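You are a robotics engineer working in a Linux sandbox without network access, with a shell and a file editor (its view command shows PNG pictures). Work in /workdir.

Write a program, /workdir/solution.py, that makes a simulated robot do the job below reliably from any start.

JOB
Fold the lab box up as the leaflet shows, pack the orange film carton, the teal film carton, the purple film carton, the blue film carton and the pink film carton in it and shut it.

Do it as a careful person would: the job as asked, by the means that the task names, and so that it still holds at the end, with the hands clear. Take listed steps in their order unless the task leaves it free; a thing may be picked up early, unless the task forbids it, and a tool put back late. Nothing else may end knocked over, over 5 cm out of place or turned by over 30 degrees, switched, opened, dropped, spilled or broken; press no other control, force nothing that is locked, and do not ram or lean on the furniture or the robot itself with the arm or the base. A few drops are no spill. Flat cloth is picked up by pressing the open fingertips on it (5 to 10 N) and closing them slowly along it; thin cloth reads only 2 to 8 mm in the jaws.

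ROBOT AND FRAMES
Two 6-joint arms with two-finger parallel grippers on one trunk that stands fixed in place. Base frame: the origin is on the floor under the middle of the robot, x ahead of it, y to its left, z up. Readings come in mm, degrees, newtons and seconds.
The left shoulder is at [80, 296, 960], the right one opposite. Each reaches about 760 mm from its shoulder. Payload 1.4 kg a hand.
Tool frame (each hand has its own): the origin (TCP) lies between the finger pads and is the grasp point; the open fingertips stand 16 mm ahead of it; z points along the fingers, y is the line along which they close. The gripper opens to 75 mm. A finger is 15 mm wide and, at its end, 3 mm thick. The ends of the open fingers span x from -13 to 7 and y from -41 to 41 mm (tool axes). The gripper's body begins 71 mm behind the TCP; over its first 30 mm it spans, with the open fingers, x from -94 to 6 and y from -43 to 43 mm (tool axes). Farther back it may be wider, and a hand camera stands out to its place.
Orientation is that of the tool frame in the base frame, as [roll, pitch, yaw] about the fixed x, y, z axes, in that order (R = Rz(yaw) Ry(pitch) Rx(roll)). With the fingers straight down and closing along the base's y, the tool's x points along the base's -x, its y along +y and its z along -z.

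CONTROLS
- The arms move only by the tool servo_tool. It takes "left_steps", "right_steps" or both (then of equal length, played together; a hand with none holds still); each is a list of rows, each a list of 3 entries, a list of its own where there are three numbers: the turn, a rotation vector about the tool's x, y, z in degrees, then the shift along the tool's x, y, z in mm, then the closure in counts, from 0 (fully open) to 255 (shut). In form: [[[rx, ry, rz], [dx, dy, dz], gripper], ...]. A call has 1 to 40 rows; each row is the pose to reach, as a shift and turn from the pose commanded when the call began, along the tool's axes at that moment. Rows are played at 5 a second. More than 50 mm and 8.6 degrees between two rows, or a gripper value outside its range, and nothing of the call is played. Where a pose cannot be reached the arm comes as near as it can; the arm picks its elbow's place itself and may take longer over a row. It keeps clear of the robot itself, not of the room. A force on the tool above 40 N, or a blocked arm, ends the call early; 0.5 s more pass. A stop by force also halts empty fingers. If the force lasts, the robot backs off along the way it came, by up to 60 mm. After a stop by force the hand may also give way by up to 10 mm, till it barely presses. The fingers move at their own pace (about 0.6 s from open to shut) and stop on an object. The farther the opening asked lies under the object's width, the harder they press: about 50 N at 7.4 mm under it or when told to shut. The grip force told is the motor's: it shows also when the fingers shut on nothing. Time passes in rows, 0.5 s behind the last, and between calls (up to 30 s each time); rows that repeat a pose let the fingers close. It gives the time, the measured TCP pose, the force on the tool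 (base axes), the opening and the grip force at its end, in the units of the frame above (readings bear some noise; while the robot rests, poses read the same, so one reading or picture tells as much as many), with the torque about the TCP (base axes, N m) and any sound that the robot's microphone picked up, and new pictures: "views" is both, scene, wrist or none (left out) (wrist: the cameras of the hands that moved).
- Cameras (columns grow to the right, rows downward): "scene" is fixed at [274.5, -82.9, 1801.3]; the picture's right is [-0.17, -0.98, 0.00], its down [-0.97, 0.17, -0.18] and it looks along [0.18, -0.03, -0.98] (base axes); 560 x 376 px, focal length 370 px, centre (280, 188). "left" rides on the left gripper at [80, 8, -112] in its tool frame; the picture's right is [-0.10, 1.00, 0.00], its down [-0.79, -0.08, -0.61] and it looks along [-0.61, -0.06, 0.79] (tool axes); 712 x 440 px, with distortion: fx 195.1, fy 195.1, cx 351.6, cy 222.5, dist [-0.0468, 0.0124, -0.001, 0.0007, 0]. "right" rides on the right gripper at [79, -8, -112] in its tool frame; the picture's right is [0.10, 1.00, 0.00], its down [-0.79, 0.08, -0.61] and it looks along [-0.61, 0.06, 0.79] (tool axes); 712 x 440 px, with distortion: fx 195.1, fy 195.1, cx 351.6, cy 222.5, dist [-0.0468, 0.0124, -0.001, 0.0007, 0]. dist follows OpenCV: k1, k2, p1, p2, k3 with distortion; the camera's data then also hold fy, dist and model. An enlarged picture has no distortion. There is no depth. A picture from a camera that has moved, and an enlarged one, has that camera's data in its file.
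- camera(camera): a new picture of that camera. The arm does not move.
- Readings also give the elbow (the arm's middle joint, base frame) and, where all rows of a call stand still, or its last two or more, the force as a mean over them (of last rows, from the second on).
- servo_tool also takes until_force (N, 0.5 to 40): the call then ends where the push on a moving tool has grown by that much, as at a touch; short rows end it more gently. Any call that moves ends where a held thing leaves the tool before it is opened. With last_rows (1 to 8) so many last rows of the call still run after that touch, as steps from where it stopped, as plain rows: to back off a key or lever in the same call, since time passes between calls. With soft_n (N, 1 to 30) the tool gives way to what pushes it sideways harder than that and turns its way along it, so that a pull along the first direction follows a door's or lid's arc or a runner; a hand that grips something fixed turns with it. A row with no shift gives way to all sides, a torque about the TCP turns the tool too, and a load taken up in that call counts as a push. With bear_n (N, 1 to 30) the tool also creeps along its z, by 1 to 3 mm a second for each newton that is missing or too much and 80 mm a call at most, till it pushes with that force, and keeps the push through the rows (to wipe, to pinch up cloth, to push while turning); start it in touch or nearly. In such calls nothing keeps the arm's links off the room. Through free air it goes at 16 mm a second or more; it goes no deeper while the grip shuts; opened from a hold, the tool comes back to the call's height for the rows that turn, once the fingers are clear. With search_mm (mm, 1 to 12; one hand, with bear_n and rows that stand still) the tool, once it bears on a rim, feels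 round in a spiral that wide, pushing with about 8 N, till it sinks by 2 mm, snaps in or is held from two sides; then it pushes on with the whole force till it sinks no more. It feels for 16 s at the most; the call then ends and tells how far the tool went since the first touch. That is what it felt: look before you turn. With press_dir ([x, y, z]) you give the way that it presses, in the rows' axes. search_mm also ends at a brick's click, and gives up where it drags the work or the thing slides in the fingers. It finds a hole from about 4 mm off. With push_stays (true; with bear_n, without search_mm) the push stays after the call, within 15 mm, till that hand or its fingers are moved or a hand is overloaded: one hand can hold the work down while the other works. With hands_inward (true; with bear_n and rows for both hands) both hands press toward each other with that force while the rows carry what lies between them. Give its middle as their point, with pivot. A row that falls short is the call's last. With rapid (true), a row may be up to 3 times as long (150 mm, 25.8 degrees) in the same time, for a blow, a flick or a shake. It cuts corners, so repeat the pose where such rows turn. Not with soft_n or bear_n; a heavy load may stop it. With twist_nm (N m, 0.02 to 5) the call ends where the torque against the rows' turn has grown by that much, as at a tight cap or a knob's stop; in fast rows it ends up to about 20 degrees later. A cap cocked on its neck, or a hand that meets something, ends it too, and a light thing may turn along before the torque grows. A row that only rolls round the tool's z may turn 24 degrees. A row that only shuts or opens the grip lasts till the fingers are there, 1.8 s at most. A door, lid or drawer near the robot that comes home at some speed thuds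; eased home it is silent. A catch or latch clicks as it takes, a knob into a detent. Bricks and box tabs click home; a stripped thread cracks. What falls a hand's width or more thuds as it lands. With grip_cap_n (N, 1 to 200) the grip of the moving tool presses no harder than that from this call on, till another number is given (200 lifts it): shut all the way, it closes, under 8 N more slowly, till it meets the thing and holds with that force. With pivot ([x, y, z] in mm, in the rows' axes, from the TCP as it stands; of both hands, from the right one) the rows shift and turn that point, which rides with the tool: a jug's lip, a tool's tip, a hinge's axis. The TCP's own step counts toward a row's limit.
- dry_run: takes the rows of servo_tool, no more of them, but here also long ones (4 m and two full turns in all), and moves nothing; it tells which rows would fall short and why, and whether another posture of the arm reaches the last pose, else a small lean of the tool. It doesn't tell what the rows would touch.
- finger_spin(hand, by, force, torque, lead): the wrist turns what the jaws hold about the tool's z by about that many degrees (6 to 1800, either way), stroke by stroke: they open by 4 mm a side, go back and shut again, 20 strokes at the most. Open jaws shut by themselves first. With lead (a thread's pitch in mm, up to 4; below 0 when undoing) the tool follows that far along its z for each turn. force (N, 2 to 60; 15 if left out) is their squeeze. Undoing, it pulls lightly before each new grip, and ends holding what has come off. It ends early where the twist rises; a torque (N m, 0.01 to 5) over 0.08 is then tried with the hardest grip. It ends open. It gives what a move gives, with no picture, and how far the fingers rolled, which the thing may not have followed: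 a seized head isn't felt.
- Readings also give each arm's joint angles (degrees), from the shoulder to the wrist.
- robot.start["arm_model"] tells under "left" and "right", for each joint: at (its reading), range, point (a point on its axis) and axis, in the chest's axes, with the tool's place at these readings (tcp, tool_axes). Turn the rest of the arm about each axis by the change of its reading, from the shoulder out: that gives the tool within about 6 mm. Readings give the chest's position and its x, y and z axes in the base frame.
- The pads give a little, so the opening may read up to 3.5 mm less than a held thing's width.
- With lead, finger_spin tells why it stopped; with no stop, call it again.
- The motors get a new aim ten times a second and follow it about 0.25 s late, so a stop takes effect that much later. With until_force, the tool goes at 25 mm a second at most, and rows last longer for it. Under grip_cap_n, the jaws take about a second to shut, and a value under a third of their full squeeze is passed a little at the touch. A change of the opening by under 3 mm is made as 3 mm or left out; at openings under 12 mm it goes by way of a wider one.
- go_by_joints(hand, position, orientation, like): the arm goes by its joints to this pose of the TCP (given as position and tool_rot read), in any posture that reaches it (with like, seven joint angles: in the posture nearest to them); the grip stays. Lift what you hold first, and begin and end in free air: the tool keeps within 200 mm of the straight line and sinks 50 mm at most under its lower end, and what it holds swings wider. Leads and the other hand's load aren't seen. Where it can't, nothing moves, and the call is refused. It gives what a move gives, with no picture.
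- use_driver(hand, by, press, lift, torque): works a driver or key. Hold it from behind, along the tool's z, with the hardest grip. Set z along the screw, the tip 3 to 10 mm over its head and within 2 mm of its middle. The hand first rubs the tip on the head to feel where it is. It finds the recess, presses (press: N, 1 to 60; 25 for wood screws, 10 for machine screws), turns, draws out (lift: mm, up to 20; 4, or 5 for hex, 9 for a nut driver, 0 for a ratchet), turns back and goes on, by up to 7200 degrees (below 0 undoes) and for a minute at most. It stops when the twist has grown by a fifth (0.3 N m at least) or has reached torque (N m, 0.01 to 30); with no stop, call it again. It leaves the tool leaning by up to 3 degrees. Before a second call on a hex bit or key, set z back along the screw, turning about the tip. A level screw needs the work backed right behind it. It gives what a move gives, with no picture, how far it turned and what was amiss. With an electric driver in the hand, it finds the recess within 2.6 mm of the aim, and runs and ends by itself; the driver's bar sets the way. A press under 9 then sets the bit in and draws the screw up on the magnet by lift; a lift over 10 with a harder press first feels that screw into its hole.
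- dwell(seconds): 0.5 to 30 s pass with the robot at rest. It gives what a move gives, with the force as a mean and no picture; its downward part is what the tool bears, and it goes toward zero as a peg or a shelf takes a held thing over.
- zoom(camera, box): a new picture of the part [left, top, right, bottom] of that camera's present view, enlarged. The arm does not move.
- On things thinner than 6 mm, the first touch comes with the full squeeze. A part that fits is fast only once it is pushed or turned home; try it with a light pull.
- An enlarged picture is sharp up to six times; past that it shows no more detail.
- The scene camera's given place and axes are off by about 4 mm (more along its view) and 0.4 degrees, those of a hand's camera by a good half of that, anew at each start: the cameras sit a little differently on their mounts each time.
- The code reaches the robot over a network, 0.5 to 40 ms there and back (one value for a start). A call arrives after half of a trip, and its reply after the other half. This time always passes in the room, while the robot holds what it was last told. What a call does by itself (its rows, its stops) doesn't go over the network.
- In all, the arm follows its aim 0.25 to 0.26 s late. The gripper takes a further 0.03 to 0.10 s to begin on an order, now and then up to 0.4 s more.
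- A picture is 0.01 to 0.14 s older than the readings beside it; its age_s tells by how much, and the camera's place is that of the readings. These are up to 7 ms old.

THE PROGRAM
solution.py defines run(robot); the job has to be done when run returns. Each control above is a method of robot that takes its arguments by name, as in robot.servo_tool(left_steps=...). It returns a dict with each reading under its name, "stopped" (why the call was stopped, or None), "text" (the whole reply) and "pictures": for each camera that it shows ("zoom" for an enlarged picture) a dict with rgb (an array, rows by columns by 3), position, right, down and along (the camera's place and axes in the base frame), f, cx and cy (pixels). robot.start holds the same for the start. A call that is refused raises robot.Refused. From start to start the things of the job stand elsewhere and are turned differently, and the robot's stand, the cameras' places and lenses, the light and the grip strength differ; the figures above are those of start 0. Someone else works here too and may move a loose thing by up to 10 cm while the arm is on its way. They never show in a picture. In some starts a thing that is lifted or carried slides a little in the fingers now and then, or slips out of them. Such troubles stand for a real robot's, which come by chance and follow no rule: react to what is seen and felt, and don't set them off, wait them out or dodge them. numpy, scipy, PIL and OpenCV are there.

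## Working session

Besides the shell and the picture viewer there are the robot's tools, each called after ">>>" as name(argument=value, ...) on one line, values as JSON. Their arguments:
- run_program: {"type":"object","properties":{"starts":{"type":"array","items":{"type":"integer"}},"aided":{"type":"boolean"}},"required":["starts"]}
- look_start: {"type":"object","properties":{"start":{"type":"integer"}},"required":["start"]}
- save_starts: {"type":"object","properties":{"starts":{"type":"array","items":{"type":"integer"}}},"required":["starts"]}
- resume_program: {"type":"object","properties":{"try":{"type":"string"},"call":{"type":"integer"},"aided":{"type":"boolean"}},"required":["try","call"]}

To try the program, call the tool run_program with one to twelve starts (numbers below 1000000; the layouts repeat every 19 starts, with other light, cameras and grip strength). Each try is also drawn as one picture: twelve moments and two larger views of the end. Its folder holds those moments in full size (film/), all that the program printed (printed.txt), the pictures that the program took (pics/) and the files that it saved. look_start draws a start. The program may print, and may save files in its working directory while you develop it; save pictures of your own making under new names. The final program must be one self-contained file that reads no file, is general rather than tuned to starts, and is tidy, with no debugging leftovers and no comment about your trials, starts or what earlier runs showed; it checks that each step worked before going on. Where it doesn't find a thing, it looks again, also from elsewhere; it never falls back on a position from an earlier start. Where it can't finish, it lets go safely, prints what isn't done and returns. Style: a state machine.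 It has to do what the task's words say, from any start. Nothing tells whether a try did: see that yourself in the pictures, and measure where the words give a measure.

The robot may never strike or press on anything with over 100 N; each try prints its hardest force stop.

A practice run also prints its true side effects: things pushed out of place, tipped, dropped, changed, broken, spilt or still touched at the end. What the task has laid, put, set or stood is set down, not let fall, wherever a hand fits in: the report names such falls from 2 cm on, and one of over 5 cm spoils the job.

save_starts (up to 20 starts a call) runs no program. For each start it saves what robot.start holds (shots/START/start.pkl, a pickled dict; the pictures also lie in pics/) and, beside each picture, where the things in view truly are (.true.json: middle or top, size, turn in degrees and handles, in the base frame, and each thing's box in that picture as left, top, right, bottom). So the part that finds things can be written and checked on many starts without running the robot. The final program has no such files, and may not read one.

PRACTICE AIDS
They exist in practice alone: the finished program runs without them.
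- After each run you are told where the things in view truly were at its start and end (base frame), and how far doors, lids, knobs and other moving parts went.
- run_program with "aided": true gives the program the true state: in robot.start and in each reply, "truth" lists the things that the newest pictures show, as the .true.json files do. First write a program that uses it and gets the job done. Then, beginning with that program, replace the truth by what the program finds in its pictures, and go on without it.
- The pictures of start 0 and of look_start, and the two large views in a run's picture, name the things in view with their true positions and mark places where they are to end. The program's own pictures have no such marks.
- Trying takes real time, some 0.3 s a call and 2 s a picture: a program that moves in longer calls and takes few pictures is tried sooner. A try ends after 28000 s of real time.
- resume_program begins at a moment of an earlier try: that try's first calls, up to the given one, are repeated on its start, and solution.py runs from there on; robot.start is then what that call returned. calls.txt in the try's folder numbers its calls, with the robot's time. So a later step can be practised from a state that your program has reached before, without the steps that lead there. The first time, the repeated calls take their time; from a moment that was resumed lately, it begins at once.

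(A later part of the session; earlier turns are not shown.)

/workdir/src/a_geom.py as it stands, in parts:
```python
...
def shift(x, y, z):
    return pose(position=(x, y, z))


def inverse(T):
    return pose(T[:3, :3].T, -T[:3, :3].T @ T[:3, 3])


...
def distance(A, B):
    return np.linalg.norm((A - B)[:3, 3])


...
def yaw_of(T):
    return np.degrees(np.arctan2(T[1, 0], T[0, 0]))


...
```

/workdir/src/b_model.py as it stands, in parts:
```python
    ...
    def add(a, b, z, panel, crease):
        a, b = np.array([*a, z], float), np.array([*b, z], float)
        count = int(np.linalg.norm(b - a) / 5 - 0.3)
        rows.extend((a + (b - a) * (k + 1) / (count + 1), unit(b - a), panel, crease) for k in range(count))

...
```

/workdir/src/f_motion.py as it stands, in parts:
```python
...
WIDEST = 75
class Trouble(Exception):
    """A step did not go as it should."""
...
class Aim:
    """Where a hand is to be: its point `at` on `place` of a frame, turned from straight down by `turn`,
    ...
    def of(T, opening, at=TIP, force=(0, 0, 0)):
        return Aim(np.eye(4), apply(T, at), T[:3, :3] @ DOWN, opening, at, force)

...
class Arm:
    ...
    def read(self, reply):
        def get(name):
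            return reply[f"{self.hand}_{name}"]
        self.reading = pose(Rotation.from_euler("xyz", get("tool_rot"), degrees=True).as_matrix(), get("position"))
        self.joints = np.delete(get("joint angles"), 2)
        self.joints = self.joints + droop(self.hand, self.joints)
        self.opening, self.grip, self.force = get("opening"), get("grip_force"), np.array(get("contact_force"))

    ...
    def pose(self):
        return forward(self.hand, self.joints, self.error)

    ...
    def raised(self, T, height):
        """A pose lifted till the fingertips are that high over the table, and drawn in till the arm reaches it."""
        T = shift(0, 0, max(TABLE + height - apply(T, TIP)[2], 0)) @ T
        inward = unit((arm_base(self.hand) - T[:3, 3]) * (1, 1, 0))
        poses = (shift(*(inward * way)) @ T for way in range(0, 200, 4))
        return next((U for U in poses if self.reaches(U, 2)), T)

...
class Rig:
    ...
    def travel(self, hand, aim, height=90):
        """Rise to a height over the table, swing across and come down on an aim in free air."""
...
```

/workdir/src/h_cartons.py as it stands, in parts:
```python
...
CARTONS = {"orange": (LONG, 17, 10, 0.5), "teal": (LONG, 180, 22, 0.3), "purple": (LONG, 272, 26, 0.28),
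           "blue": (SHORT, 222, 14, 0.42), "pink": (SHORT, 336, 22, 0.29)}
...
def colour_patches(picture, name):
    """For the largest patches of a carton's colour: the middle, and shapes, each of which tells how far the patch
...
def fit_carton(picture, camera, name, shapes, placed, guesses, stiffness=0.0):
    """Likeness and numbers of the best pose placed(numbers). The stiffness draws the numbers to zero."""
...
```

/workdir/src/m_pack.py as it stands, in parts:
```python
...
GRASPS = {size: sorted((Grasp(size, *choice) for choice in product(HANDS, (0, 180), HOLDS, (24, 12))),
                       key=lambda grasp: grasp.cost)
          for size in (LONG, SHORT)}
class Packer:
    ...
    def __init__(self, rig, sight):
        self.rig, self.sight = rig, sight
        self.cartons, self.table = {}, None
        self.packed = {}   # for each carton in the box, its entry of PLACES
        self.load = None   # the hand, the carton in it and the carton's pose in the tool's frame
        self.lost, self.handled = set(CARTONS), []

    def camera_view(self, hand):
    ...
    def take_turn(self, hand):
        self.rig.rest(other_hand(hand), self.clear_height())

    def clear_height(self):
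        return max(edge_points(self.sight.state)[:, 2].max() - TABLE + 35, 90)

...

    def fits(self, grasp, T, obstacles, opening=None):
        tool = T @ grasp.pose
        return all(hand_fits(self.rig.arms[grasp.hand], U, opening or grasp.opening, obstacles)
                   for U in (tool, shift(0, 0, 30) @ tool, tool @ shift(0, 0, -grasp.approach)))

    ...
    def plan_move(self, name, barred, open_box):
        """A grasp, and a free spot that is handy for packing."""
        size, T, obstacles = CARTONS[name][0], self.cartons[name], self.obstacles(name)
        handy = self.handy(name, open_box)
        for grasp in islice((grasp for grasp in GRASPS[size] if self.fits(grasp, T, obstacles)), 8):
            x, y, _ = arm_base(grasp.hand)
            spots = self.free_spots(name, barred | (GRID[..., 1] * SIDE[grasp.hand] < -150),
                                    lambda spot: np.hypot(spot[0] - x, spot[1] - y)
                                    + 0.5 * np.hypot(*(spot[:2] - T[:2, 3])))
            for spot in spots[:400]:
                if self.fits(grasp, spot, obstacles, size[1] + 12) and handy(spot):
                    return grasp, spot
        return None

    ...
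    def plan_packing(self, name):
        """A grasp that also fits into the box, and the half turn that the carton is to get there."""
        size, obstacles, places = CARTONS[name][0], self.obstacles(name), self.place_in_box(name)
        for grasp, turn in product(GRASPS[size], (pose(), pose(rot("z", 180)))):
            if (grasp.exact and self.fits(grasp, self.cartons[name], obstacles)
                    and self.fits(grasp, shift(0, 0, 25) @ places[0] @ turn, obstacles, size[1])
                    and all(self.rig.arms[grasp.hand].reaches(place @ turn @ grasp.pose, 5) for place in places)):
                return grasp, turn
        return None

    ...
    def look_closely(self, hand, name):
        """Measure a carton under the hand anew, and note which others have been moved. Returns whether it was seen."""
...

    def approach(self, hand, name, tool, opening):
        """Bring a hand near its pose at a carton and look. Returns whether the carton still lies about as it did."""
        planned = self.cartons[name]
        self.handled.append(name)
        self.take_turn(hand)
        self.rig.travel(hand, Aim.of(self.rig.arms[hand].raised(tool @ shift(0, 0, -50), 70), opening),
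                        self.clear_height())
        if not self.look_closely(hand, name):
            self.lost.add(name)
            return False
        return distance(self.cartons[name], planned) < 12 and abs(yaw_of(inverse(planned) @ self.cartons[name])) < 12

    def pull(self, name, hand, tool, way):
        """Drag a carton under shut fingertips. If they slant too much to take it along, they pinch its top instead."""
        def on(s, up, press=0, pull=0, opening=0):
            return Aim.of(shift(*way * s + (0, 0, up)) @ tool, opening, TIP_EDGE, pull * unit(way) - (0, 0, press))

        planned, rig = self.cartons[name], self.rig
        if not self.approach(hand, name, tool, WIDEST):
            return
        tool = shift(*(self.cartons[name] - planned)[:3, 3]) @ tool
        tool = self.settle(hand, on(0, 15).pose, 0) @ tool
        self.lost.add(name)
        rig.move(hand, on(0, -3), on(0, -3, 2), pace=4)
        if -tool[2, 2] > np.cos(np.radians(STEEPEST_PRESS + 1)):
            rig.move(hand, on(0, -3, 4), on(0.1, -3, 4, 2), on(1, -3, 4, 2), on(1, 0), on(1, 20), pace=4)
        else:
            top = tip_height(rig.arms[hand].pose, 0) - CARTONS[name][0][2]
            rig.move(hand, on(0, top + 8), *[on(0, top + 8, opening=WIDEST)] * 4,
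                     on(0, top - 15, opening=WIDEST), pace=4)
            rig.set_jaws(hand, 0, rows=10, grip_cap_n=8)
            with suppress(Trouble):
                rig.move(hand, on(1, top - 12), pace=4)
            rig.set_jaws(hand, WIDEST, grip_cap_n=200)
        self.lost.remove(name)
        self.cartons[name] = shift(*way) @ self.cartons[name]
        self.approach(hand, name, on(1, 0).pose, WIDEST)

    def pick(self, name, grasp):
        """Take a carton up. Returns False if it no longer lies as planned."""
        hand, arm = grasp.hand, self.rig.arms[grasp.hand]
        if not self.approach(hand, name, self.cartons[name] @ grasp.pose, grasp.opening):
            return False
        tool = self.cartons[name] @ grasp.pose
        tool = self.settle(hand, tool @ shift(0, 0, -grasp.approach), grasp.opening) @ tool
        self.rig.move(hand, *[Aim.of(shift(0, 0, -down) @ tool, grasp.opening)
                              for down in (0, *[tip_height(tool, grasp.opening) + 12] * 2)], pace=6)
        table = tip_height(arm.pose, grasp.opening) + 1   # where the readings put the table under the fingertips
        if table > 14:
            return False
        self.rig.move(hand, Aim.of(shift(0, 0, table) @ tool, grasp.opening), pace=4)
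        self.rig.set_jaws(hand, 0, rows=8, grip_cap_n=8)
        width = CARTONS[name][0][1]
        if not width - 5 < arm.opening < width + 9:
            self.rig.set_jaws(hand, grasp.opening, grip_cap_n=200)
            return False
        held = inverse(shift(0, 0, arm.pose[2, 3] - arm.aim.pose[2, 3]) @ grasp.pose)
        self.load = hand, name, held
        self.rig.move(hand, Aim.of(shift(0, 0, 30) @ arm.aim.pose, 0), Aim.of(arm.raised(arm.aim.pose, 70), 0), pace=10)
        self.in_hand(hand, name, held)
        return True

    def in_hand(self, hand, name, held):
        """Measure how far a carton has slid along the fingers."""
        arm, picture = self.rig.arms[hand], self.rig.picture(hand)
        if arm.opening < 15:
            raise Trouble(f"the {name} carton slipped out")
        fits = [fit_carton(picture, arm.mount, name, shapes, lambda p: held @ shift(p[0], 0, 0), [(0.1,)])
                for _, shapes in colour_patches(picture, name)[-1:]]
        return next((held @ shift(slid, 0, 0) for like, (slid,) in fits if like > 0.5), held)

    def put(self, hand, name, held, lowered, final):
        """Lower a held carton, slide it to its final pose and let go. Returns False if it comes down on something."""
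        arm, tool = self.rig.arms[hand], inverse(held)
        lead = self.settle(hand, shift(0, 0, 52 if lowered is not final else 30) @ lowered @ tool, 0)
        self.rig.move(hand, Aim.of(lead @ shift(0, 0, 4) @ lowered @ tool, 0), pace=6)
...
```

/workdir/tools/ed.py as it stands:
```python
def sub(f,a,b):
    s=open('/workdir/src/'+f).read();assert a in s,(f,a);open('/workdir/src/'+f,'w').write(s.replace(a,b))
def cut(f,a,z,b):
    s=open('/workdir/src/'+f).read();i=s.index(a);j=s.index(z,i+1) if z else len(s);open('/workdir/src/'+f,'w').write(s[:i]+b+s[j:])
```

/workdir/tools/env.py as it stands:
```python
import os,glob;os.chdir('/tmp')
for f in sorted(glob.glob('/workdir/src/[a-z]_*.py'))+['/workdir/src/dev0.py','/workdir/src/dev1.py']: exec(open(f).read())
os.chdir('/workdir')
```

```bash
cd /workdir && python3 - <<'E'
exec(open('/workdir/tools/ed.py').read())
cut('m_pack.py','    def in_hand','    def put','''    def in_hand(self, hand, name, held):
        """Measure how far a carton has slid across the fingers, or out of them."""
        arm, picture = self.rig.arms[hand], self.rig.picture(hand)
        if arm.opening < 15:
            raise Trouble(f"the {name} carton slipped out")
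        for _, shapes in colour_patches(picture, name)[-1:]:
            like, (slid, sunk) = fit_carton(picture, arm.mount, name, shapes, lambda p: held @ shift(p[0], 0, -p[1]),
                                            [(0.1, 0.1), (0.1, 15)])
            if like > 0.55 and sunk > -8:
                return held @ shift(slid, 0, 3 - sunk if sunk > 11 else 0)
        return held

''')
cut('m_pack.py','    def approach','    def pull','''    def approach(self, hand, name, tool, opening):
        """Bring a hand near its pose at a carton and look, if need be also from the sides of that place.
        Returns whether the carton still lies about as it did."""
        planned, arm, height = self.cartons[name], self.rig.arms[hand], self.clear_height()
        near = arm.raised(tool @ shift(0, 0, -50), 70)
        self.handled.append(name)
        self.take_turn(hand)
        for T in (near, *[arm.raised(near @ shift(x, y, 0), height) for x, y in ((-50, 0), (0, 55), (0, -55))]):
            self.rig.travel(hand, Aim.of(T, opening if T is near else WIDEST), height)
            if self.look_closely(hand, name):
                break
        else:
            self.lost.add(name)
            return False
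        if T is not near:
            self.rig.travel(hand, Aim.of(near, opening), height)
        return distance(self.cartons[name], planned) < 12 and abs(yaw_of(inverse(planned) @ self.cartons[name])) < 12

''')
sub('m_pack.py','''        self.lost, self.handled = set(CARTONS), []
''','''        self.lost, self.handled, self.misses = set(CARTONS), [], []
''')
sub('m_pack.py','''    def fits(self, grasp, T''','''    def grasps(self, name):
        """All but those that have missed this carton too often."""
        return [grasp for grasp in GRASPS[CARTONS[name][0]] if self.misses.count((name, grasp)) < 3]

    def fits(self, grasp, T''')
sub('m_pack.py','islice((grasp for grasp in GRASPS[size] if self.fits','islice((grasp for grasp in self.grasps(name) if self.fits')
sub('m_pack.py','product(GRASPS[size], (pose(), pose','product(self.grasps(name), (pose(), pose')
sub('m_pack.py','''        hand, arm = grasp.hand, self.rig.arms[grasp.hand]
        if not self.approach''','''        hand, arm = grasp.hand, self.rig.arms[grasp.hand]
        self.misses.append((name, grasp))
        if not self.approach''')
sub('m_pack.py','''        self.load = hand, name, held
''','''        self.load, self.misses = (hand, name, held), []
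''')
E
./lg 133_start211 3000 clear | head -30
```

```text
== 133_start211
# clear_space 66 66 orange l c15 [568 226 -54]; -> z2,-4 86 blue r c15 [616 -172 -49]; -> z13,-6
drag 110 teal [662 151 740 86] [-51. 86. 0.] pitch 38 -> [611 235 740 87] [609 233 740 86] 121 teal l c27 [611 235 87]; -> z-4,1
held 132 [-3.1 0. 0. ] [0. 0. 0.] [-1 2 1 0] 8
held 135 [-3.9 0. 0. ] [0. 0. 0.] [-1 0 3 0] 8
drag 141 purple [631 16 740 11] [-91. 41. 0.] pitch 38 -> [551 54 740 18] [548 56 740 19] 152 purple l c28 [551 54 18]; -> no 51.8
search purple 175 purple l c28 [556 57 14]; -> no 51.8
search purple 200 purple l c28 [555 59 22]; -> no 51.8
search purple 225 purple l c28 [555 60 22]; -> no 51.8
search purple 250 purple l c28 [556 57 15]; -> no 51.8 255 purple l c47 [541 53 19]; -> no 51.8 258 purple l c28 [555 57 18]; -> z-2,-2
drag 276 pink [715 -283 740 1] [-100. -2. 0.] pitch 42 -> [620 -285 740 8] [621 -286 740 8] 289 pink r c28 [620 -285 8]; -> z-3,-1 {TIGHT joint settle x1}
# place_blank 307
# clear_space 312
# place_blank 312
# fold_sides 335
look 348 l 0.86 193 FS 10/12 FS 20/26;
TEXT 365 row 10 (left): FORCE at 40 N  fold_sides>lift>stroke TROUBLE . >156 . . .
TEXT 454 row 2 (left): FORCE at 40 N  fold_sides>lift>stroke>persist
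TEXT 456 row 3 (left): FORCE at 40 N  fold_sides>lift>stroke . . >156 .
# fold_ears 489 >130 . >138 . >130 . >138 . . .
# roll_front_wall 549 . .
TEXT 602 heard: click, click roll_front_wall>press_tabs>persist .
# square_back_ears 610 . >133 .
# crease_lid 631 . . . . . . >112 . >124 . >149 . . . . >149 .
# raise_back_wall 838 .
# pack 879 879 orange l c0 [448 284 -90]; -> no 51.5
search orange 902 orange l c0 [452 283 -90]; -> no 51.5
search orange 927 orange l c0 [448 284 90]; -> no 51.5
search orange 952 orange l c0 [452 282 -90]; -> no 51.5
search orange 977 orange l c0 [452 281 90]; -> no 51.5
```

```bash
cd /workdir && python3 tools/wrap.py; ./mk 'FATAL=False;PICKS=40' && python3 tools/dry.py part 0 2>&1 | tail -3
```

```text
0 pu:l28 bl:r28 te:l51 DRAG pi[-99. -16.] | or:l0 te:l0 pu:l0 bl:r0 pi:r28 pi:r15 3s
```

>>> run_program(starts=[205,211,212,213,214,215,216,217,218,219,220,221], aided=true)

```text
start 205: the program ran to its end; ended at 1716 s after 773 calls; force stops 0; side effects: none; picture: runs/134_start205/film.png
truly, at the start (base frame, mm): lab box middle [301.0, 6.0, 741.0], turned -167.0 degrees; orange film carton middle [490.0, 275.0, 754.0], turned -97.0 degrees; lab box inside top [301.0, 5.0, 743.0], turned -167.0 degrees; teal film carton middle [542.0, 130.0, 754.0], turned -90.0 degrees; purple film carton middle [508.0, -42.0, 754.0], turned -28.0 degrees; blue film carton middle [536.0, -143.0, 758.0], turned -37.0 degrees; pink film carton middle [593.0, -268.0, 758.0], turned 38.0 degrees; lab box lid middle [345.0, -185.0, 741.0], turned to 0.0 degrees (shut 90.0, open 0.0); lab box left front ear middle [381.0, 130.0, 741.0], turned to -0.0 degrees (shut 90.0, open 0.0); lab box back wall middle [323.0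, -92.0, 741.0], turned to -0.0 degrees (shut 90.0, open 0.0); lab box left lid wing middle [438.0, -166.0, 741.0], turned to 0.0 degrees (shut 90.0, open 0.0); lab box wall top middle [272.0, 131.0, 741.0], turned to -0.0 degrees (shut 90.0, open 0.0); lab box inner wall middle [266.0, 158.0, 741.0], turned to 0.0 degrees (shut 90.0, open 0.0); lab box lid flap middle [365.0, -273.0, 741.0], turned to 0.0 degrees (shut 90.0, open 0.0); lab box right lid wing middle [252.0, -209.0, 741.0], turned to 0.0 degrees (shut 90.0, open 0.0); lab box front wall middle [278.0, 105.0, 741.0], turned to -0.0 degrees (shut 90.0, open 0.0)
truly, at the end (base frame, mm): lab box middle [353.0, 27.0, 741.0], turned -180.0 degrees; orange film carton middle [313.0, -7.0, 757.0], turned -89.0 degrees; lab box inside top [353.0, 25.0, 743.0], turned -180.0 degrees; teal film carton middle [399.0, -7.0, 757.0], turned 92.0 degrees; purple film carton middle [487.0, 343.0, 754.0], turned -90.0 degrees; blue film carton middle [547.0, -158.0, 758.0], turned -90.0 degrees; pink film carton middle [593.0, -268.0, 758.0], turned 38.0 degrees; blue-dotted cap middle [410.0, 475.0, 746.0], turned 90.0 degrees; lab box lid flap middle [355.0, -206.0, 866.0], turned to 66.1 degrees (shut 90.0, open 0.0); yellow-dotted cap middle [315.0, 475.0, 746.0], turned 90.0 degrees; white-taped lens middle [415.0, 565.0, 776.0], turned -95.0 degrees; lab box right lid wing middle [277.0, -142.0, 825.0], turned to 89.9 degrees (shut 90.0, open 0.0); lab box lid middle [354.0, -149.0, 808.0], turned to -1.5 degrees (shut 90.0, open 0.0); green-taped lens middle [315.0, 565.0, 773.0], turned -105.0 degrees; lab box left lid wing middle [431.0, -142.0, 825.0], turned to 89.7 degrees (shut 90.0, open 0.0); white-dotted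 cap middle [500.0, 610.0, 746.0], turned 90.0 degrees
truly, parts that move: lab box lid turns from 90 (shut) to 0 (open) degrees: 0 at the start, -18.4 to 57.6 on the way, -1.5 at the end; lab box left front ear turns from 90 (shut) to 0 (open) degrees: -0 at the start, -44.2 to 140 on the way, 89.6 at the end; lab box back wall turns from 90 (shut) to 0 (open) degrees: -0 at the start, -1.1 to 45.4 on the way, 34.4 at the end; lab box left lid wing turns from 90 (shut) to 0 (open) degrees: 0 at the start, 0 to 150.4 on the way, 89.7 at the end; lab box wall top turns from 90 (shut) to 0 (open) degrees: -0 at the start, -0.4 to 90.4 on the way, 89 at the end; lab box inner wall turns from 90 (shut) to 0 (open) degrees: 0 at the start, 0 to 129.1 on the way, 90.1 at the end; lab box lid flap turns from 90 (shut) to 0 (open) degrees: 0 at the start, 0 to 112.7 on the way, 66.1 at the end; lab box right lid wing turns from 90 (shut) to 0 (open) degrees: 0 at the start, 0 to 158.7 on the way, 89.9 at the end

start 211: the program ran to its end; ended at 135 s after 96 calls; force stops 0; side effects: film blue is still touched; picture: runs/134_start211/film.png
truly, at the start (base frame, mm): lab box middle [422.0, -67.0, 741.0], turned 167.0 degrees; orange film carton middle [570.0, 229.0, 754.0], turned -51.0 degrees; lab box inside top [422.0, -69.0, 743.0], turned 167.0 degrees; teal film carton middle [655.0, 147.0, 754.0], turned 85.0 degrees; purple film carton middle [631.0, 18.0, 754.0], turned 16.0 degrees; blue film carton middle [610.0, -171.0, 758.0], turned -50.0 degrees; pink film carton middle [720.0, -283.0, 758.0], turned -173.0 degrees; green-taped lens middle [415.0, 515.0, 773.0], turned -105.0 degrees; green-dotted cap middle [320.0, 485.0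, 746.0], turned 90.0 degrees; grey lens cup middle [320.0, 575.0, 750.0], turned 90.0 degrees; blue-taped lens middle [415.0, 610.0, 769.0], turned -80.0 degrees; yellow-dotted cap middle [415.0, 425.0, 746.0], turned 90.0 degrees; lab box right back ear middle [297.0, -141.0, 741.0], turned to 0.0 degrees (shut 90.0, open 0.0); white-taped lens middle [515.0, 515.0, 776.0], turned -95.0 degrees; lab box right lid wing middle [285.0, -240.0, 741.0], turned to 0.0 degrees (shut 90.0, open 0.0); lab box back wall middle [400.0, -165.0, 741.0], turned to -0.0 degrees (shut 90.0, open 0.0)
truly, at the end (base frame, mm): lab box middle [422.0, -67.0, 741.0], turned 167.0 degrees; orange film carton middle [449.0, 284.0, 754.0], turned -90.0 degrees; lab box inside top [422.0, -69.0, 743.0], turned 167.0 degrees; teal film carton middle [655.0, 147.0, 754.0], turned 85.0 degrees; purple film carton middle [631.0, 18.0, 754.0], turned 16.0 degrees; blue film carton middle [616.0, -119.0, 770.0], turned -48.0 degrees; pink film carton middle [720.0, -283.0, 758.0], turned -173.0 degrees; lab box left back ear middle [503.0, -188.0, 741.0], turned to 0.0 degrees (shut 90.0, open 0.0); lab box left side middle [525.0, -90.0, 741.0], turned to -0.0 degrees (shut 90.0, open 0.0); lab box left lid wing middle [471.0, -282.0, 741.0], turned to 0.0 degrees (shut 90.0, open 0.0); lab box left front ear middle [548.0, 9.0, 741.0], turned to -0.0 degrees (shut 90.0, open 0.0); lab box back wall middle [400.0, -165.0, 741.0], turned to -0.0 degrees (shut 90.0, open 0.0); leaflet middle [796.0, 9.0, 873.0], turned -90.0 degrees; yellow-dotted cap middle [415.0, 425.0, 746.0], turned 90.0 degrees; lab box lid middle [379.0, -258.0, 741.0], turned to 0.0 degrees (shut 90.0, open 0.0); lab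 box front wall middle [445.0, 31.0, 741.0], turned to -0.0 degrees (shut 90.0, open 0.0)
truly, parts that move: lab box right back ear turns from 90 (shut) to 0 (open) degrees: 0 at the start, 0 to 0 on the way, 0 at the end; lab box right lid wing turns from 90 (shut) to 0 (open) degrees: 0 at the start, 0 to 0 on the way, 0 at the end; lab box back wall turns from 90 (shut) to 0 (open) degrees: -0 at the start, -0 to -0 on the way, -0 at the end; lab box right side turns from 90 (shut) to 0 (open) degrees: 0 at the start, 0 to 0 on the way, 0 at the end; lab box lid turns from 90 (shut) to 0 (open) degrees: 0 at the start, 0 to 0 on the way, 0 at the end; lab box lid flap turns from 90 (shut) to 0 (open) degrees: 0 at the start, 0 to 0 on the way, 0 at the end; lab box left lid wing turns from 90 (shut) to 0 (open) degrees: 0 at the start, 0 to 0 on the way, 0 at the end; lab box right front ear turns from 90 (shut) to 0 (open) degrees: -0 at the start, -0 to -0 on the way, -0 at the end

start 212: the program ran to its end; ended at 1969 s after 906 calls; force stops 1, the hardest at 40 N; side effects: none; picture: runs/134_start212/film.png
truly, at the start (base frame, mm): lab box middle [376.0, -61.0, 741.0], turned 152.0 degrees; orange film carton middle [604.0, 83.0, 754.0], turned 18.0 degrees; lab box inside top [376.0, -63.0, 743.0], turned 152.0 degrees; teal film carton middle [483.0, 250.0, 754.0], turned 126.0 degrees; purple film carton middle [548.0, -154.0, 754.0], turned 103.0 degrees; blue film carton middle [506.0, -279.0, 758.0], turned -110.0 degrees; pink film carton middle [624.0, -52.0, 758.0], turned 89.0 degrees; lab box back wall middle [329.0, -150.0, 741.0], turned to -0.0 degrees (shut 90.0, open 0.0); lab box lid middle [285.0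, -235.0, 741.0], turned to 0.0 degrees (shut 90.0, open 0.0); lab box left back ear middle [423.0, -199.0, 741.0], turned to 0.0 degrees (shut 90.0, open 0.0); lab box left lid wing middle [368.0, -282.0, 741.0], turned to 0.0 degrees (shut 90.0, open 0.0); lab box right lid wing middle [199.0, -193.0, 741.0], turned to 0.0 degrees (shut 90.0, open 0.0); lab box right back ear middle [236.0, -101.0, 741.0], turned to 0.0 degrees (shut 90.0, open 0.0); lab box left side middle [470.0, -110.0, 741.0], turned to -0.0 degrees (shut 90.0, open 0.0); lab box right front ear middle [331.0, 79.0, 741.0], turned to -0.0 degrees (shut 90.0, open 0.0); lab box lid flap middle [242.0, -315.0, 741.0], turned to 0.0 degrees (shut 90.0, open 0.0)
truly, at the end (base frame, mm): lab box middle [345.0, 24.0, 741.0], turned -179.0 degrees; lab box inside top [345.0, 22.0, 743.0], turned -179.0 degrees; yellow-dotted cap middle [365.0, 425.0, 746.0], turned 90.0 degrees; lab box wall top middle [344.0, 98.0, 790.0], turned to 87.9 degrees (shut 90.0, open 0.0); lab box front wall middle [344.0, 101.0, 766.0], turned to 89.4 degrees (shut 90.0, open 0.0); blue-dotted cap middle [460.0, 425.0, 746.0], turned 90.0 degrees; lab box right front ear middle [292.0, 97.0, 766.0], turned to 89.6 degrees (shut 90.0, open 0.0); lab box inner wall middle [345.0, 94.0, 766.0], turned to 91.2 degrees (shut 90.0, open 0.0); lab box lid flap middle [345.0, 89.0, 763.0], turned to 84.8 degrees (shut 90.0, open 0.0); lab box back wall middle [346.0, -53.0, 766.0], turned to 87.8 degrees (shut 90.0, open 0.0); white-taped lens middle [465.0, 515.0, 776.0], turned -95.0 degrees; lab box left back ear middle [401.0, -48.0, 766.0], turned to 89.9 degrees (shut 90.0, open 0.0); lab box lid middle [345.0, 17.0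, 786.0], turned to 94.9 degrees (shut 90.0, open 0.0); lab box right side middle [264.0, 23.0, 766.0], turned to 89.6 degrees (shut 90.0, open 0.0); lab box right lid wing middle [268.0, 18.0, 768.0], turned to 89.5 degrees (shut 90.0, open 0.0); lab box left side middle [427.0, 25.0, 766.0], turned to 89.6 degrees (shut 90.0, open 0.0)
truly, parts that move: lab box back wall turns from 90 (shut) to 0 (open) degrees: -0 at the start, -1 to 90.5 on the way, 87.8 at the end; lab box lid turns from 90 (shut) to 0 (open) degrees: 0 at the start, -20.3 to 94.9 on the way, 94.9 at the end; lab box left back ear turns from 90 (shut) to 0 (open) degrees: 0 at the start, -27.9 to 153.2 on the way, 89.9 at the end; lab box left lid wing turns from 90 (shut) to 0 (open) degrees: 0 at the start, 0 to 156 on the way, 91.9 at the end; lab box right lid wing turns from 90 (shut) to 0 (open) degrees: 0 at the start, 0 to 152.8 on the way, 89.5 at the end; lab box right back ear turns from 90 (shut) to 0 (open) degrees: 0 at the start, -25.3 to 154.2 on the way, 89.9 at the end; lab box left side turns from 90 (shut) to 0 (open) degrees: -0 at the start, -0 to 146.7 on the way, 89.6 at the end; lab box right front ear turns from 90 (shut) to 0 (open) degrees: -0 at the start, -25.3 to 149.4 on the way, 89.6 at the end
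The box is folded, packed and shut.

start 213: the program ran to its end; ended at 1835 s after 825 calls; force stops 0; side effects: none; picture: runs/134_start213/film.png
truly, at the start (base frame, mm): lab box middle [332.0, 152.0, 741.0], turned -179.0 degrees; orange film carton middle [531.0, 87.0, 754.0], turned 21.0 degrees; lab box inside top [332.0, 151.0, 743.0], turned -179.0 degrees; teal film carton middle [627.0, 211.0, 754.0], turned -11.0 degrees; purple film carton middle [522.0, 15.0, 754.0], turned -11.0 degrees; blue film carton middle [504.0, -87.0, 758.0], turned -10.0 degrees; pink film carton middle [524.0, -216.0, 758.0], turned 40.0 degrees; lab box lid flap middle [335.0, -135.0, 741.0], turned to 0.0 degrees (shut 90.0, open 0.0); lab box left side middle [437.0, 154.0, 741.0], turned to -0.0 degrees (shut 90.0, open 0.0); lab box lid middle [334.0, -44.0, 741.0], turned to 0.0 degrees (shut 90.0, open 0.0); lab box front wall middle [331.0, 253.0, 741.0], turned to -0.0 degrees (shut 90.0, open 0.0); lab box right lid wing middle [239.0, -48.0, 741.0], turned to 0.0 degrees (shut 90.0, open 0.0); lab box left front ear middle [436.0, 256.0, 741.0], turned to -0.0 degrees (shut 90.0, open 0.0); lab box back wall middle [333.0, 52.0, 741.0], turned to -0.0 degrees (shut 90.0, open 0.0); lab box wall top middle [330.0, 280.0, 741.0], turned to -0.0 degrees (shut 90.0, open 0.0); lab box right side middle [226.0, 151.0, 741.0], turned to -0.0 degrees (shut 90.0, open 0.0)
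truly, at the end (base frame, mm): lab box middle [343.0, 21.0, 741.0], turned -180.0 degrees; orange film carton middle [300.0, -11.0, 757.0], turned -89.0 degrees; lab box inside top [343.0, 19.0, 743.0], turned -180.0 degrees; teal film carton middle [385.0, -6.0, 757.0], turned -90.0 degrees; purple film carton middle [346.0, -7.0, 757.0], turned -90.0 degrees; blue film carton middle [565.0, -126.0, 758.0], turned 46.0 degrees; pink film carton middle [551.0, -223.0, 758.0], turned -91.0 degrees; lab box left lid wing middle [420.0, -145.0, 828.0], turned to 91.9 degrees (shut 90.0, open 0.0); leaflet middle [719.0, -56.0, 873.0], turned -93.0 degrees; lab box left back ear middle [398.0, -54.0, 766.0], turned to 85.2 degrees (shut 90.0, open 0.0); lab box lid middle [344.0, -153.0, 811.0], turned to -1.2 degrees (shut 90.0, open 0.0); lab box lid flap middle [344.0, -207.0, 871.0], turned to 68.1 degrees (shut 90.0, open 0.0); lab box left side middle [425.0, 21.0, 766.0], turned to 89.7 degrees (shut 90.0, open 0.0); lab box back wall middle [344.0, -75.0, 756.0], turned to 36.3 degrees (shut 90.0, open 0.0); yellow-dotted cap middle [315.0, 475.0, 746.0], turned 90.0 degrees; lab box wall top middle [343.0, 94.0, 789.0], turned to 94.0 degrees (shut 90.0, open 0.0)
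truly, parts that move: lab box lid flap turns from 90 (shut) to 0 (open) degrees: 0 at the start, 0 to 115.9 on the way, 68.1 at the end; lab box left side turns from 90 (shut) to 0 (open) degrees: -0 at the start, -0 to 147.1 on the way, 89.7 at the end; lab box lid turns from 90 (shut) to 0 (open) degrees: 0 at the start, -21.5 to 58 on the way, -1.2 at the end; lab box front wall turns from 90 (shut) to 0 (open) degrees: -0 at the start, -0.1 to 90.7 on the way, 89.4 at the end; lab box right lid wing turns from 90 (shut) to 0 (open) degrees: 0 at the start, 0 to 153.4 on the way, 89.9 at the end; lab box left front ear turns from 90 (shut) to 0 (open) degrees: -0 at the start, -29.8 to 135.6 on the way, 89.6 at the end; lab box back wall turns from 90 (shut) to 0 (open) degrees: -0 at the start, -1.3 to 45.2 on the way, 36.3 at the end; lab box wall top turns from 90 (shut) to 0 (open) degrees: -0 at the start, -0 to 98 on the way, 94 at the end

start 214: the program ran to its end; ended at 94 s after 70 calls; force stops 0; side effects: none; picture: runs/134_start214/film.png
truly, at the start (base frame, mm): lab box middle [328.0, 95.0, 741.0], turned 176.0 degrees; orange film carton middle [562.0, 38.0, 754.0], turned 94.0 degrees; lab box inside top [328.0, 93.0, 743.0], turned 176.0 degrees; teal film carton middle [519.0, -58.0, 754.0], turned 64.0 degrees; purple film carton middle [525.0, 155.0, 754.0], turned 114.0 degrees; blue film carton middle [514.0, -152.0, 758.0], turned -91.0 degrees; pink film carton middle [354.0, -290.0, 758.0], turned -5.0 degrees; lab box front wall middle [336.0, 196.0, 741.0], turned to -0.0 degrees (shut 90.0, open 0.0); lab box wall top middle [338.0, 223.0, 741.0], turned to -0.0 degrees (shut 90.0, open 0.0);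 lab box inner wall middle [340.0, 250.0, 741.0], turned to 0.0 degrees (shut 90.0, open 0.0); lab box left front ear middle [441.0, 189.0, 741.0], turned to -0.0 degrees (shut 90.0, open 0.0); lab box right front ear middle [231.0, 205.0, 741.0], turned to -0.0 degrees (shut 90.0, open 0.0); lab box left side middle [434.0, 87.0, 741.0], turned to -0.0 degrees (shut 90.0, open 0.0); lab box lid flap middle [307.0, -191.0, 741.0], turned to 0.0 degrees (shut 90.0, open 0.0); lab box lid middle [314.0, -101.0, 741.0], turned to 0.0 degrees (shut 90.0, open 0.0); lab box right side middle [223.0, 103.0, 741.0], turned to -0.0 degrees (shut 90.0, open 0.0)
truly, at the end (base frame, mm): lab box middle [328.0, 95.0, 741.0], turned 176.0 degrees; orange film carton middle [593.0, 116.0, 754.0], turned 96.0 degrees; lab box inside top [328.0, 93.0, 743.0], turned 176.0 degrees; teal film carton middle [519.0, -58.0, 754.0], turned 64.0 degrees; purple film carton middle [525.0, 155.0, 754.0], turned 114.0 degrees; blue film carton middle [514.0, -152.0, 758.0], turned -91.0 degrees; pink film carton middle [354.0, -290.0, 758.0], turned -5.0 degrees; lab box left side middle [434.0, 87.0, 741.0], turned to -0.0 degrees (shut 90.0, open 0.0); lab box left back ear middle [426.0, -13.0, 741.0], turned to 0.0 degrees (shut 90.0, open 0.0); lab box left front ear middle [441.0, 189.0, 741.0], turned to -0.0 degrees (shut 90.0, open 0.0); leaflet middle [716.0, -64.0, 873.0], turned -94.0 degrees; lab box lid flap middle [307.0, -191.0, 741.0], turned to 0.0 degrees (shut 90.0, open 0.0); lab box left lid wing middle [409.0, -111.0, 741.0], turned to 0.0 degrees (shut 90.0, open 0.0); lab box back wall middle [321.0, -6.0, 741.0], turned to -0.0 degrees (shut 90.0, open 0.0);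 lab box front wall middle [336.0, 196.0, 741.0], turned to -0.0 degrees (shut 90.0, open 0.0); lab box wall top middle [338.0, 223.0, 741.0], turned to -0.0 degrees (shut 90.0, open 0.0)
truly, parts that move: lab box front wall turns from 90 (shut) to 0 (open) degrees: -0 at the start, -0 to -0 on the way, -0 at the end; lab box wall top turns from 90 (shut) to 0 (open) degrees: -0 at the start, -0 to -0 on the way, -0 at the end; lab box inner wall turns from 90 (shut) to 0 (open) degrees: 0 at the start, 0 to 0 on the way, 0 at the end; lab box left front ear turns from 90 (shut) to 0 (open) degrees: -0 at the start, -0 to -0 on the way, -0 at the end; lab box right front ear turns from 90 (shut) to 0 (open) degrees: -0 at the start, -0 to -0 on the way, -0 at the end; lab box left side turns from 90 (shut) to 0 (open) degrees: -0 at the start, -0 to -0 on the way, -0 at the end; lab box lid flap turns from 90 (shut) to 0 (open) degrees: 0 at the start, 0 to 0 on the way, 0 at the end; lab box lid turns from 90 (shut) to 0 (open) degrees: 0 at the start, 0 to 0 on the way, 0 at the end

start 215: the program ran to its end; ended at 1901 s after 863 calls; force stops 0; side effects: none; picture: runs/134_start215/film.png
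truly, at the start (base frame, mm): lab box middle [313.0, 24.0, 741.0], turned 175.0 degrees; orange film carton middle [551.0, 254.0, 754.0], turned -63.0 degrees; lab box inside top [313.0, 23.0, 743.0], turned 175.0 degrees; teal film carton middle [584.0, 156.0, 754.0], turned 174.0 degrees; purple film carton middle [489.0, 43.0, 754.0], turned 46.0 degrees; blue film carton middle [552.0, -253.0, 758.0], turned 40.0 degrees; pink film carton middle [502.0, -74.0, 758.0], turned 38.0 degrees; lab box inner wall middle [325.0, 179.0, 741.0], turned to 0.0 degrees (shut 90.0, open 0.0); lab box wall top middle [323.0, 152.0, 741.0], turned to -0.0 degrees (shut 90.0, open 0.0); lab box front wall middle [321.0, 125.0, 741.0], turned to -0.0 degrees (shut 90.0, open 0.0); lab box left front ear middle [426.0, 118.0, 741.0], turned to -0.0 degrees (shut 90.0, open 0.0); lab box right front ear middle [216.0, 135.0, 741.0], turned to -0.0 degrees (shut 90.0, open 0.0); lab box left side middle [418.0, 16.0, 741.0], turned to -0.0 degrees (shut 90.0, open 0.0); lab box right side middle [208.0, 33.0, 741.0], turned to -0.0 degrees (shut 90.0, open 0.0); yellow-dotted cap middle [315.0, 425.0, 746.0], turned 90.0 degrees; blue-dotted cap middle [410.0, 425.0, 746.0], turned 90.0 degrees
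truly, at the end (base frame, mm): lab box middle [349.0, 29.0, 741.0], turned -179.0 degrees; lab box inside top [349.0, 28.0, 743.0], turned -179.0 degrees; yellow-dotted cap middle [315.0, 425.0, 746.0], turned 90.0 degrees; blue-dotted cap middle [410.0, 425.0, 746.0], turned 90.0 degrees; lab box wall top middle [348.0, 103.0, 789.0], turned to 92.8 degrees (shut 90.0, open 0.0); lab box front wall middle [348.0, 106.0, 766.0], turned to 89.4 degrees (shut 90.0, open 0.0); lab box inner wall middle [348.0, 99.0, 765.0], turned to 86.4 degrees (shut 90.0, open 0.0); lab box lid flap middle [348.0, 95.0, 768.0], turned to 86.5 degrees (shut 90.0, open 0.0); green-taped lens middle [315.0, 515.0, 773.0], turned -105.0 degrees; green-dotted cap middle [220.0, 485.0, 746.0], turned 90.0 degrees; white-taped lens middle [415.0, 515.0, 776.0], turned -95.0 degrees; lab box back wall middle [350.0, -48.0, 766.0], turned to 87.5 degrees (shut 90.0, open 0.0); lab box lid middle [349.0, 22.0, 789.0], turned to 93.2 degrees (shut 90.0, open 0.0); lab box left back ear middle [404.0, -43.0, 766.0], turned to 90.1 degrees (shut 90.0, open 0.0); lab box right side middle [267.0, 29.0, 766.0], turned to 89.7 degrees (shut 90.0, open 0.0); lab box right lid wing middle [272.0, 25.0, 770.0], turned to 89.6 degrees (shut 90.0, open 0.0)
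truly, parts that move: lab box inner wall turns from 90 (shut) to 0 (open) degrees: 0 at the start, 0 to 126 on the way, 86.4 at the end; lab box wall top turns from 90 (shut) to 0 (open) degrees: -0 at the start, -0.5 to 94 on the way, 92.8 at the end; lab box front wall turns from 90 (shut) to 0 (open) degrees: -0 at the start, -0.1 to 90.5 on the way, 89.4 at the end; lab box left front ear turns from 90 (shut) to 0 (open) degrees: -0 at the start, -24 to 139.8 on the way, 89.6 at the end; lab box right front ear turns from 90 (shut) to 0 (open) degrees: -0 at the start, -27.9 to 144.4 on the way, 89.6 at the end; lab box left side turns from 90 (shut) to 0 (open) degrees: -0 at the start, -0 to 144.7 on the way, 89.6 at the end; lab box right side turns from 90 (shut) to 0 (open) degrees: -0 at the start, -0 to 146.5 on the way, 89.7 at the end; lab box lid flap turns from 90 (shut) to 0 (open) degrees: 0 at the start, 0 to 115.6 on the way, 86.5 at the end
The box is folded, packed and shut.

start 216: the program ran to its end; ended at 169 s after 119 calls; force stops 0; side effects: none; picture: runs/134_start216/film.png
truly, at the start (base frame, mm): lab box middle [327.0, 110.0, 741.0], turned -168.0 degrees; orange film carton middle [584.0, 394.0, 754.0], turned 154.0 degrees; lab box inside top [327.0, 109.0, 743.0], turned -168.0 degrees; teal film carton middle [626.0, 60.0, 754.0], turned -79.0 degrees; purple film carton middle [541.0, 175.0, 754.0], turned 90.0 degrees; blue film carton middle [546.0, 17.0, 758.0], turned -84.0 degrees; pink film carton middle [519.0, 98.0, 758.0], turned 169.0 degrees; lab box right lid wing middle [277.0, -105.0, 741.0], turned to 0.0 degrees (shut 90.0, open 0.0); lab box right back ear middle [245.0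, -10.0, 741.0], turned to 0.0 degrees (shut 90.0, open 0.0); lab box lid middle [369.0, -81.0, 741.0], turned to 0.0 degrees (shut 90.0, open 0.0); lab box back wall middle [348.0, 12.0, 741.0], turned to -0.0 degrees (shut 90.0, open 0.0); lab box inner wall middle [293.0, 262.0, 741.0], turned to 0.0 degrees (shut 90.0, open 0.0); lab box wall top middle [299.0, 236.0, 741.0], turned to -0.0 degrees (shut 90.0, open 0.0); lab box front wall middle [305.0, 209.0, 741.0], turned to -0.0 degrees (shut 90.0, open 0.0); lab box right side middle [223.0, 88.0, 741.0], turned to 0.0 degrees (shut 90.0, open 0.0); lab box lid flap middle [389.0, -170.0, 741.0], turned to 0.0 degrees (shut 90.0, open 0.0)
truly, at the end (base frame, mm): lab box middle [327.0, 110.0, 741.0], turned -168.0 degrees; orange film carton middle [661.0, 385.0, 754.0], turned 155.0 degrees; lab box inside top [327.0, 109.0, 743.0], turned -168.0 degrees; teal film carton middle [626.0, 60.0, 754.0], turned -79.0 degrees; purple film carton middle [541.0, 175.0, 754.0], turned 90.0 degrees; blue film carton middle [548.0, -161.0, 758.0], turned -105.0 degrees; pink film carton middle [324.0, 392.0, 758.0], turned -180.0 degrees; blue-dotted cap middle [460.0, 575.0, 746.0], turned 90.0 degrees; lab box left front ear middle [408.0, 233.0, 741.0], turned to -0.0 degrees (shut 90.0, open 0.0); lab box lid flap middle [389.0, -170.0, 741.0], turned to 0.0 degrees (shut 90.0, open 0.0); yellow-dotted cap middle [365.0, 575.0, 746.0], turned 90.0 degrees; lab box right lid wing middle [277.0, -105.0, 741.0], turned to 0.0 degrees (shut 90.0, open 0.0); white-taped lens middle [465.0, 665.0, 776.0], turned -95.0 degrees; leaflet middle [753.0, 635.0, 873.0], turned -90.0 degrees; lab box left side middle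 [430.0, 133.0, 741.0], turned to 0.0 degrees (shut 90.0, open 0.0); lab box lid middle [369.0, -81.0, 741.0], turned to 0.0 degrees (shut 90.0, open 0.0)
truly, parts that move: lab box right lid wing turns from 90 (shut) to 0 (open) degrees: 0 at the start, 0 to 0 on the way, 0 at the end; lab box right back ear turns from 90 (shut) to 0 (open) degrees: 0 at the start, 0 to 0 on the way, 0 at the end; lab box lid turns from 90 (shut) to 0 (open) degrees: 0 at the start, 0 to 0 on the way, 0 at the end; lab box back wall turns from 90 (shut) to 0 (open) degrees: -0 at the start, -0 to -0 on the way, -0 at the end; lab box inner wall turns from 90 (shut) to 0 (open) degrees: 0 at the start, 0 to 0 on the way, 0 at the end; lab box wall top turns from 90 (shut) to 0 (open) degrees: -0 at the start, -0 to -0 on the way, -0 at the end; lab box front wall turns from 90 (shut) to 0 (open) degrees: -0 at the start, -0 to -0 on the way, -0 at the end; lab box right side turns from 90 (shut) to 0 (open) degrees: 0 at the start, 0 to 0 on the way, 0 at the end

start 217: the program ran to its end; ended at 91 s after 70 calls; force stops 0; side effects: none; picture: runs/134_start217/film.png
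truly, at the start (base frame, mm): lab box middle [332.0, 27.0, 741.0], turned 173.0 degrees; orange film carton middle [370.0, 309.0, 754.0], turned 34.0 degrees; lab box inside top [331.0, 25.0, 743.0], turned 173.0 degrees; teal film carton middle [511.0, 356.0, 754.0], turned -177.0 degrees; purple film carton middle [538.0, 54.0, 754.0], turned -69.0 degrees; blue film carton middle [502.0, -155.0, 758.0], turned -170.0 degrees; pink film carton middle [510.0, -221.0, 758.0], turned 180.0 degrees; lab box wall top middle [348.0, 154.0, 741.0], turned to -0.0 degrees (shut 90.0, open 0.0); lab box front wall middle [345.0, 127.0, 741.0], turned to -0.0 degrees (shut 90.0, open 0.0); lab box right front ear middle [240.0, 142.0, 741.0], turned to -0.0 degrees (shut 90.0, open 0.0); lab box inner wall middle [352.0, 180.0, 741.0], turned to 0.0 degrees (shut 90.0, open 0.0); lab box right side middle [227.0, 40.0, 741.0], turned to -0.0 degrees (shut 90.0, open 0.0); lab box left front ear middle [449.0, 115.0, 741.0], turned to -0.0 degrees (shut 90.0, open 0.0); lab box left side middle [436.0, 13.0, 741.0], turned to -0.0 degrees (shut 90.0, open 0.0); lab box lid flap middle [295.0, -258.0, 741.0], turned to 0.0 degrees (shut 90.0, open 0.0); lab box right back ear middle [214.0, -59.0, 741.0], turned to 0.0 degrees (shut 90.0, open 0.0)
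truly, at the end (base frame, mm): lab box middle [332.0, 27.0, 741.0], turned 173.0 degrees; orange film carton middle [370.0, 309.0, 754.0], turned 34.0 degrees; lab box inside top [331.0, 25.0, 743.0], turned 173.0 degrees; teal film carton middle [511.0, 356.0, 754.0], turned -177.0 degrees; purple film carton middle [538.0, 54.0, 754.0], turned -69.0 degrees; blue film carton middle [502.0, -155.0, 758.0], turned -170.0 degrees; pink film carton middle [510.0, -221.0, 758.0], turned 180.0 degrees; lab box inner wall middle [352.0, 180.0, 741.0], turned to 0.0 degrees (shut 90.0, open 0.0); lab box wall top middle [348.0, 154.0, 741.0], turned to -0.0 degrees (shut 90.0, open 0.0); lab box front wall middle [345.0, 127.0, 741.0], turned to -0.0 degrees (shut 90.0, open 0.0); lab box lid flap middle [295.0, -258.0, 741.0], turned to 0.0 degrees (shut 90.0, open 0.0); lab box right front ear middle [240.0, 142.0, 741.0], turned to -0.0 degrees (shut 90.0, open 0.0); yellow-dotted cap middle [315.0, 525.0, 746.0], turned 90.0 degrees; lab box left front ear middle [449.0, 115.0, 741.0], turned to -0.0 degrees (shut 90.0, open 0.0); lab box lid middle [307.0, -168.0, 741.0], turned to 0.0 degrees (shut 90.0, open 0.0); lab box left lid wing middle [401.0, -183.0, 741.0], turned to 0.0 degrees (shut 90.0, open 0.0)
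truly, parts that move: lab box wall top turns from 90 (shut) to 0 (open) degrees: -0 at the start, -0 to -0 on the way, -0 at the end; lab box front wall turns from 90 (shut) to 0 (open) degrees: -0 at the start, -0 to -0 on the way, -0 at the end; lab box right front ear turns from 90 (shut) to 0 (open) degrees: -0 at the start, -0 to -0 on the way, -0 at the end; lab box inner wall turns from 90 (shut) to 0 (open) degrees: 0 at the start, 0 to 0 on the way, 0 at the end; lab box right side turns from 90 (shut) to 0 (open) degrees: -0 at the start, -0 to -0 on the way, -0 at the end; lab box left front ear turns from 90 (shut) to 0 (open) degrees: -0 at the start, -0 to -0 on the way, -0 at the end; lab box left side turns from 90 (shut) to 0 (open) degrees: -0 at the start, -0 to -0 on the way, -0 at the end; lab box lid flap turns from 90 (shut) to 0 (open) degrees: 0 at the start, 0 to 0 on the way, 0 at the end

start 218: the program ran to its end; ended at 1714 s after 751 calls; force stops 0; side effects: none; picture: runs/134_start218/film.png
truly, at the start (base frame, mm): lab box middle [292.0, -72.0, 741.0], turned 142.0 degrees; orange film carton middle [465.0, 285.0, 754.0], turned -122.0 degrees; lab box inside top [291.0, -74.0, 743.0], turned 142.0 degrees; teal film carton middle [530.0, 81.0, 754.0], turned -98.0 degrees; purple film carton middle [446.0, 164.0, 754.0], turned 44.0 degrees; blue film carton middle [499.0, -98.0, 758.0], turned 1.0 degrees; pink film carton middle [461.0, -169.0, 758.0], turned 158.0 degrees; lab box right front ear middle [273.0, 73.0, 741.0], turned to -0.0 degrees (shut 90.0, open 0.0); lab box inner wall middle [389.0, 49.0, 741.0], turned to -0.0 degrees (shut 90.0, open 0.0); lab box wall top middle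 [372.0, 28.0, 741.0], turned to -0.0 degrees (shut 90.0, open 0.0); lab box front wall middle [355.0, 7.0, 741.0], turned to -0.0 degrees (shut 90.0, open 0.0); lab box right side middle [210.0, -7.0, 741.0], turned to 0.0 degrees (shut 90.0, open 0.0); lab box left lid wing middle [244.0, -288.0, 741.0], turned to 0.0 degrees (shut 90.0, open 0.0); lab box left front ear middle [439.0, -58.0, 741.0], turned to -0.0 degrees (shut 90.0, open 0.0); lab box right back ear middle [148.0, -86.0, 741.0], turned to 0.0 degrees (shut 90.0, open 0.0); lab box left side middle [375.0, -138.0, 741.0], turned to -0.0 degrees (shut 90.0, open 0.0)
truly, at the end (base frame, mm): lab box middle [340.0, 22.0, 741.0], turned -179.0 degrees; orange film carton middle [297.0, -9.0, 757.0], turned 90.0 degrees; lab box inside top [340.0, 21.0, 743.0], turned -179.0 degrees; teal film carton middle [546.0, 88.0, 754.0], turned 89.0 degrees; purple film carton middle [533.0, 274.0, 754.0], turned -90.0 degrees; blue film carton middle [487.0, 400.0, 758.0], turned 76.0 degrees; pink film carton middle [547.0, 370.0, 758.0], turned 120.0 degrees; lab box lid flap middle [342.0, -211.0, 866.0], turned to 66.4 degrees (shut 90.0, open 0.0); lab box left side middle [422.0, 23.0, 766.0], turned to 89.8 degrees (shut 90.0, open 0.0); lab box right lid wing middle [264.0, -147.0, 825.0], turned to 89.2 degrees (shut 90.0, open 0.0); lab box lid middle [342.0, -154.0, 808.0], turned to -1.6 degrees (shut 90.0, open 0.0); lab box wall top middle [339.0, 96.0, 789.0], turned to 93.6 degrees (shut 90.0, open 0.0); lab box left lid wing middle [419.0, -146.0, 825.0], turned to 87.7 degrees (shut 90.0, open 0.0); lab box front wall middle [339.0, 99.0, 766.0], turned to 89.4 degrees (shut 90.0, open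 0.0); lab box inner wall middle [339.0, 92.0, 765.0], turned to 85.6 degrees (shut 90.0, open 0.0); lab box right front ear middle [287.0, 95.0, 766.0], turned to 89.6 degrees (shut 90.0, open 0.0)
truly, parts that move: lab box right front ear turns from 90 (shut) to 0 (open) degrees: -0 at the start, -27.9 to 144.9 on the way, 89.6 at the end; lab box inner wall turns from 90 (shut) to 0 (open) degrees: -0 at the start, -0 to 124.6 on the way, 85.6 at the end; lab box wall top turns from 90 (shut) to 0 (open) degrees: -0 at the start, -0.3 to 94.9 on the way, 93.6 at the end; lab box front wall turns from 90 (shut) to 0 (open) degrees: -0 at the start, -0.1 to 90.6 on the way, 89.4 at the end; lab box right side turns from 90 (shut) to 0 (open) degrees: 0 at the start, 0 to 146.5 on the way, 89.8 at the end; lab box left lid wing turns from 90 (shut) to 0 (open) degrees: 0 at the start, 0 to 147.3 on the way, 87.7 at the end; lab box left front ear turns from 90 (shut) to 0 (open) degrees: -0 at the start, -27 to 140.7 on the way, 89.6 at the end; lab box right back ear turns from 90 (shut) to 0 (open) degrees: 0 at the start, -27.9 to 153.3 on the way, 85.2 at the end

start 219: the program ran to its end; ended at 1991 s after 913 calls; force stops 0; side effects: none; picture: runs/134_start219/film.png
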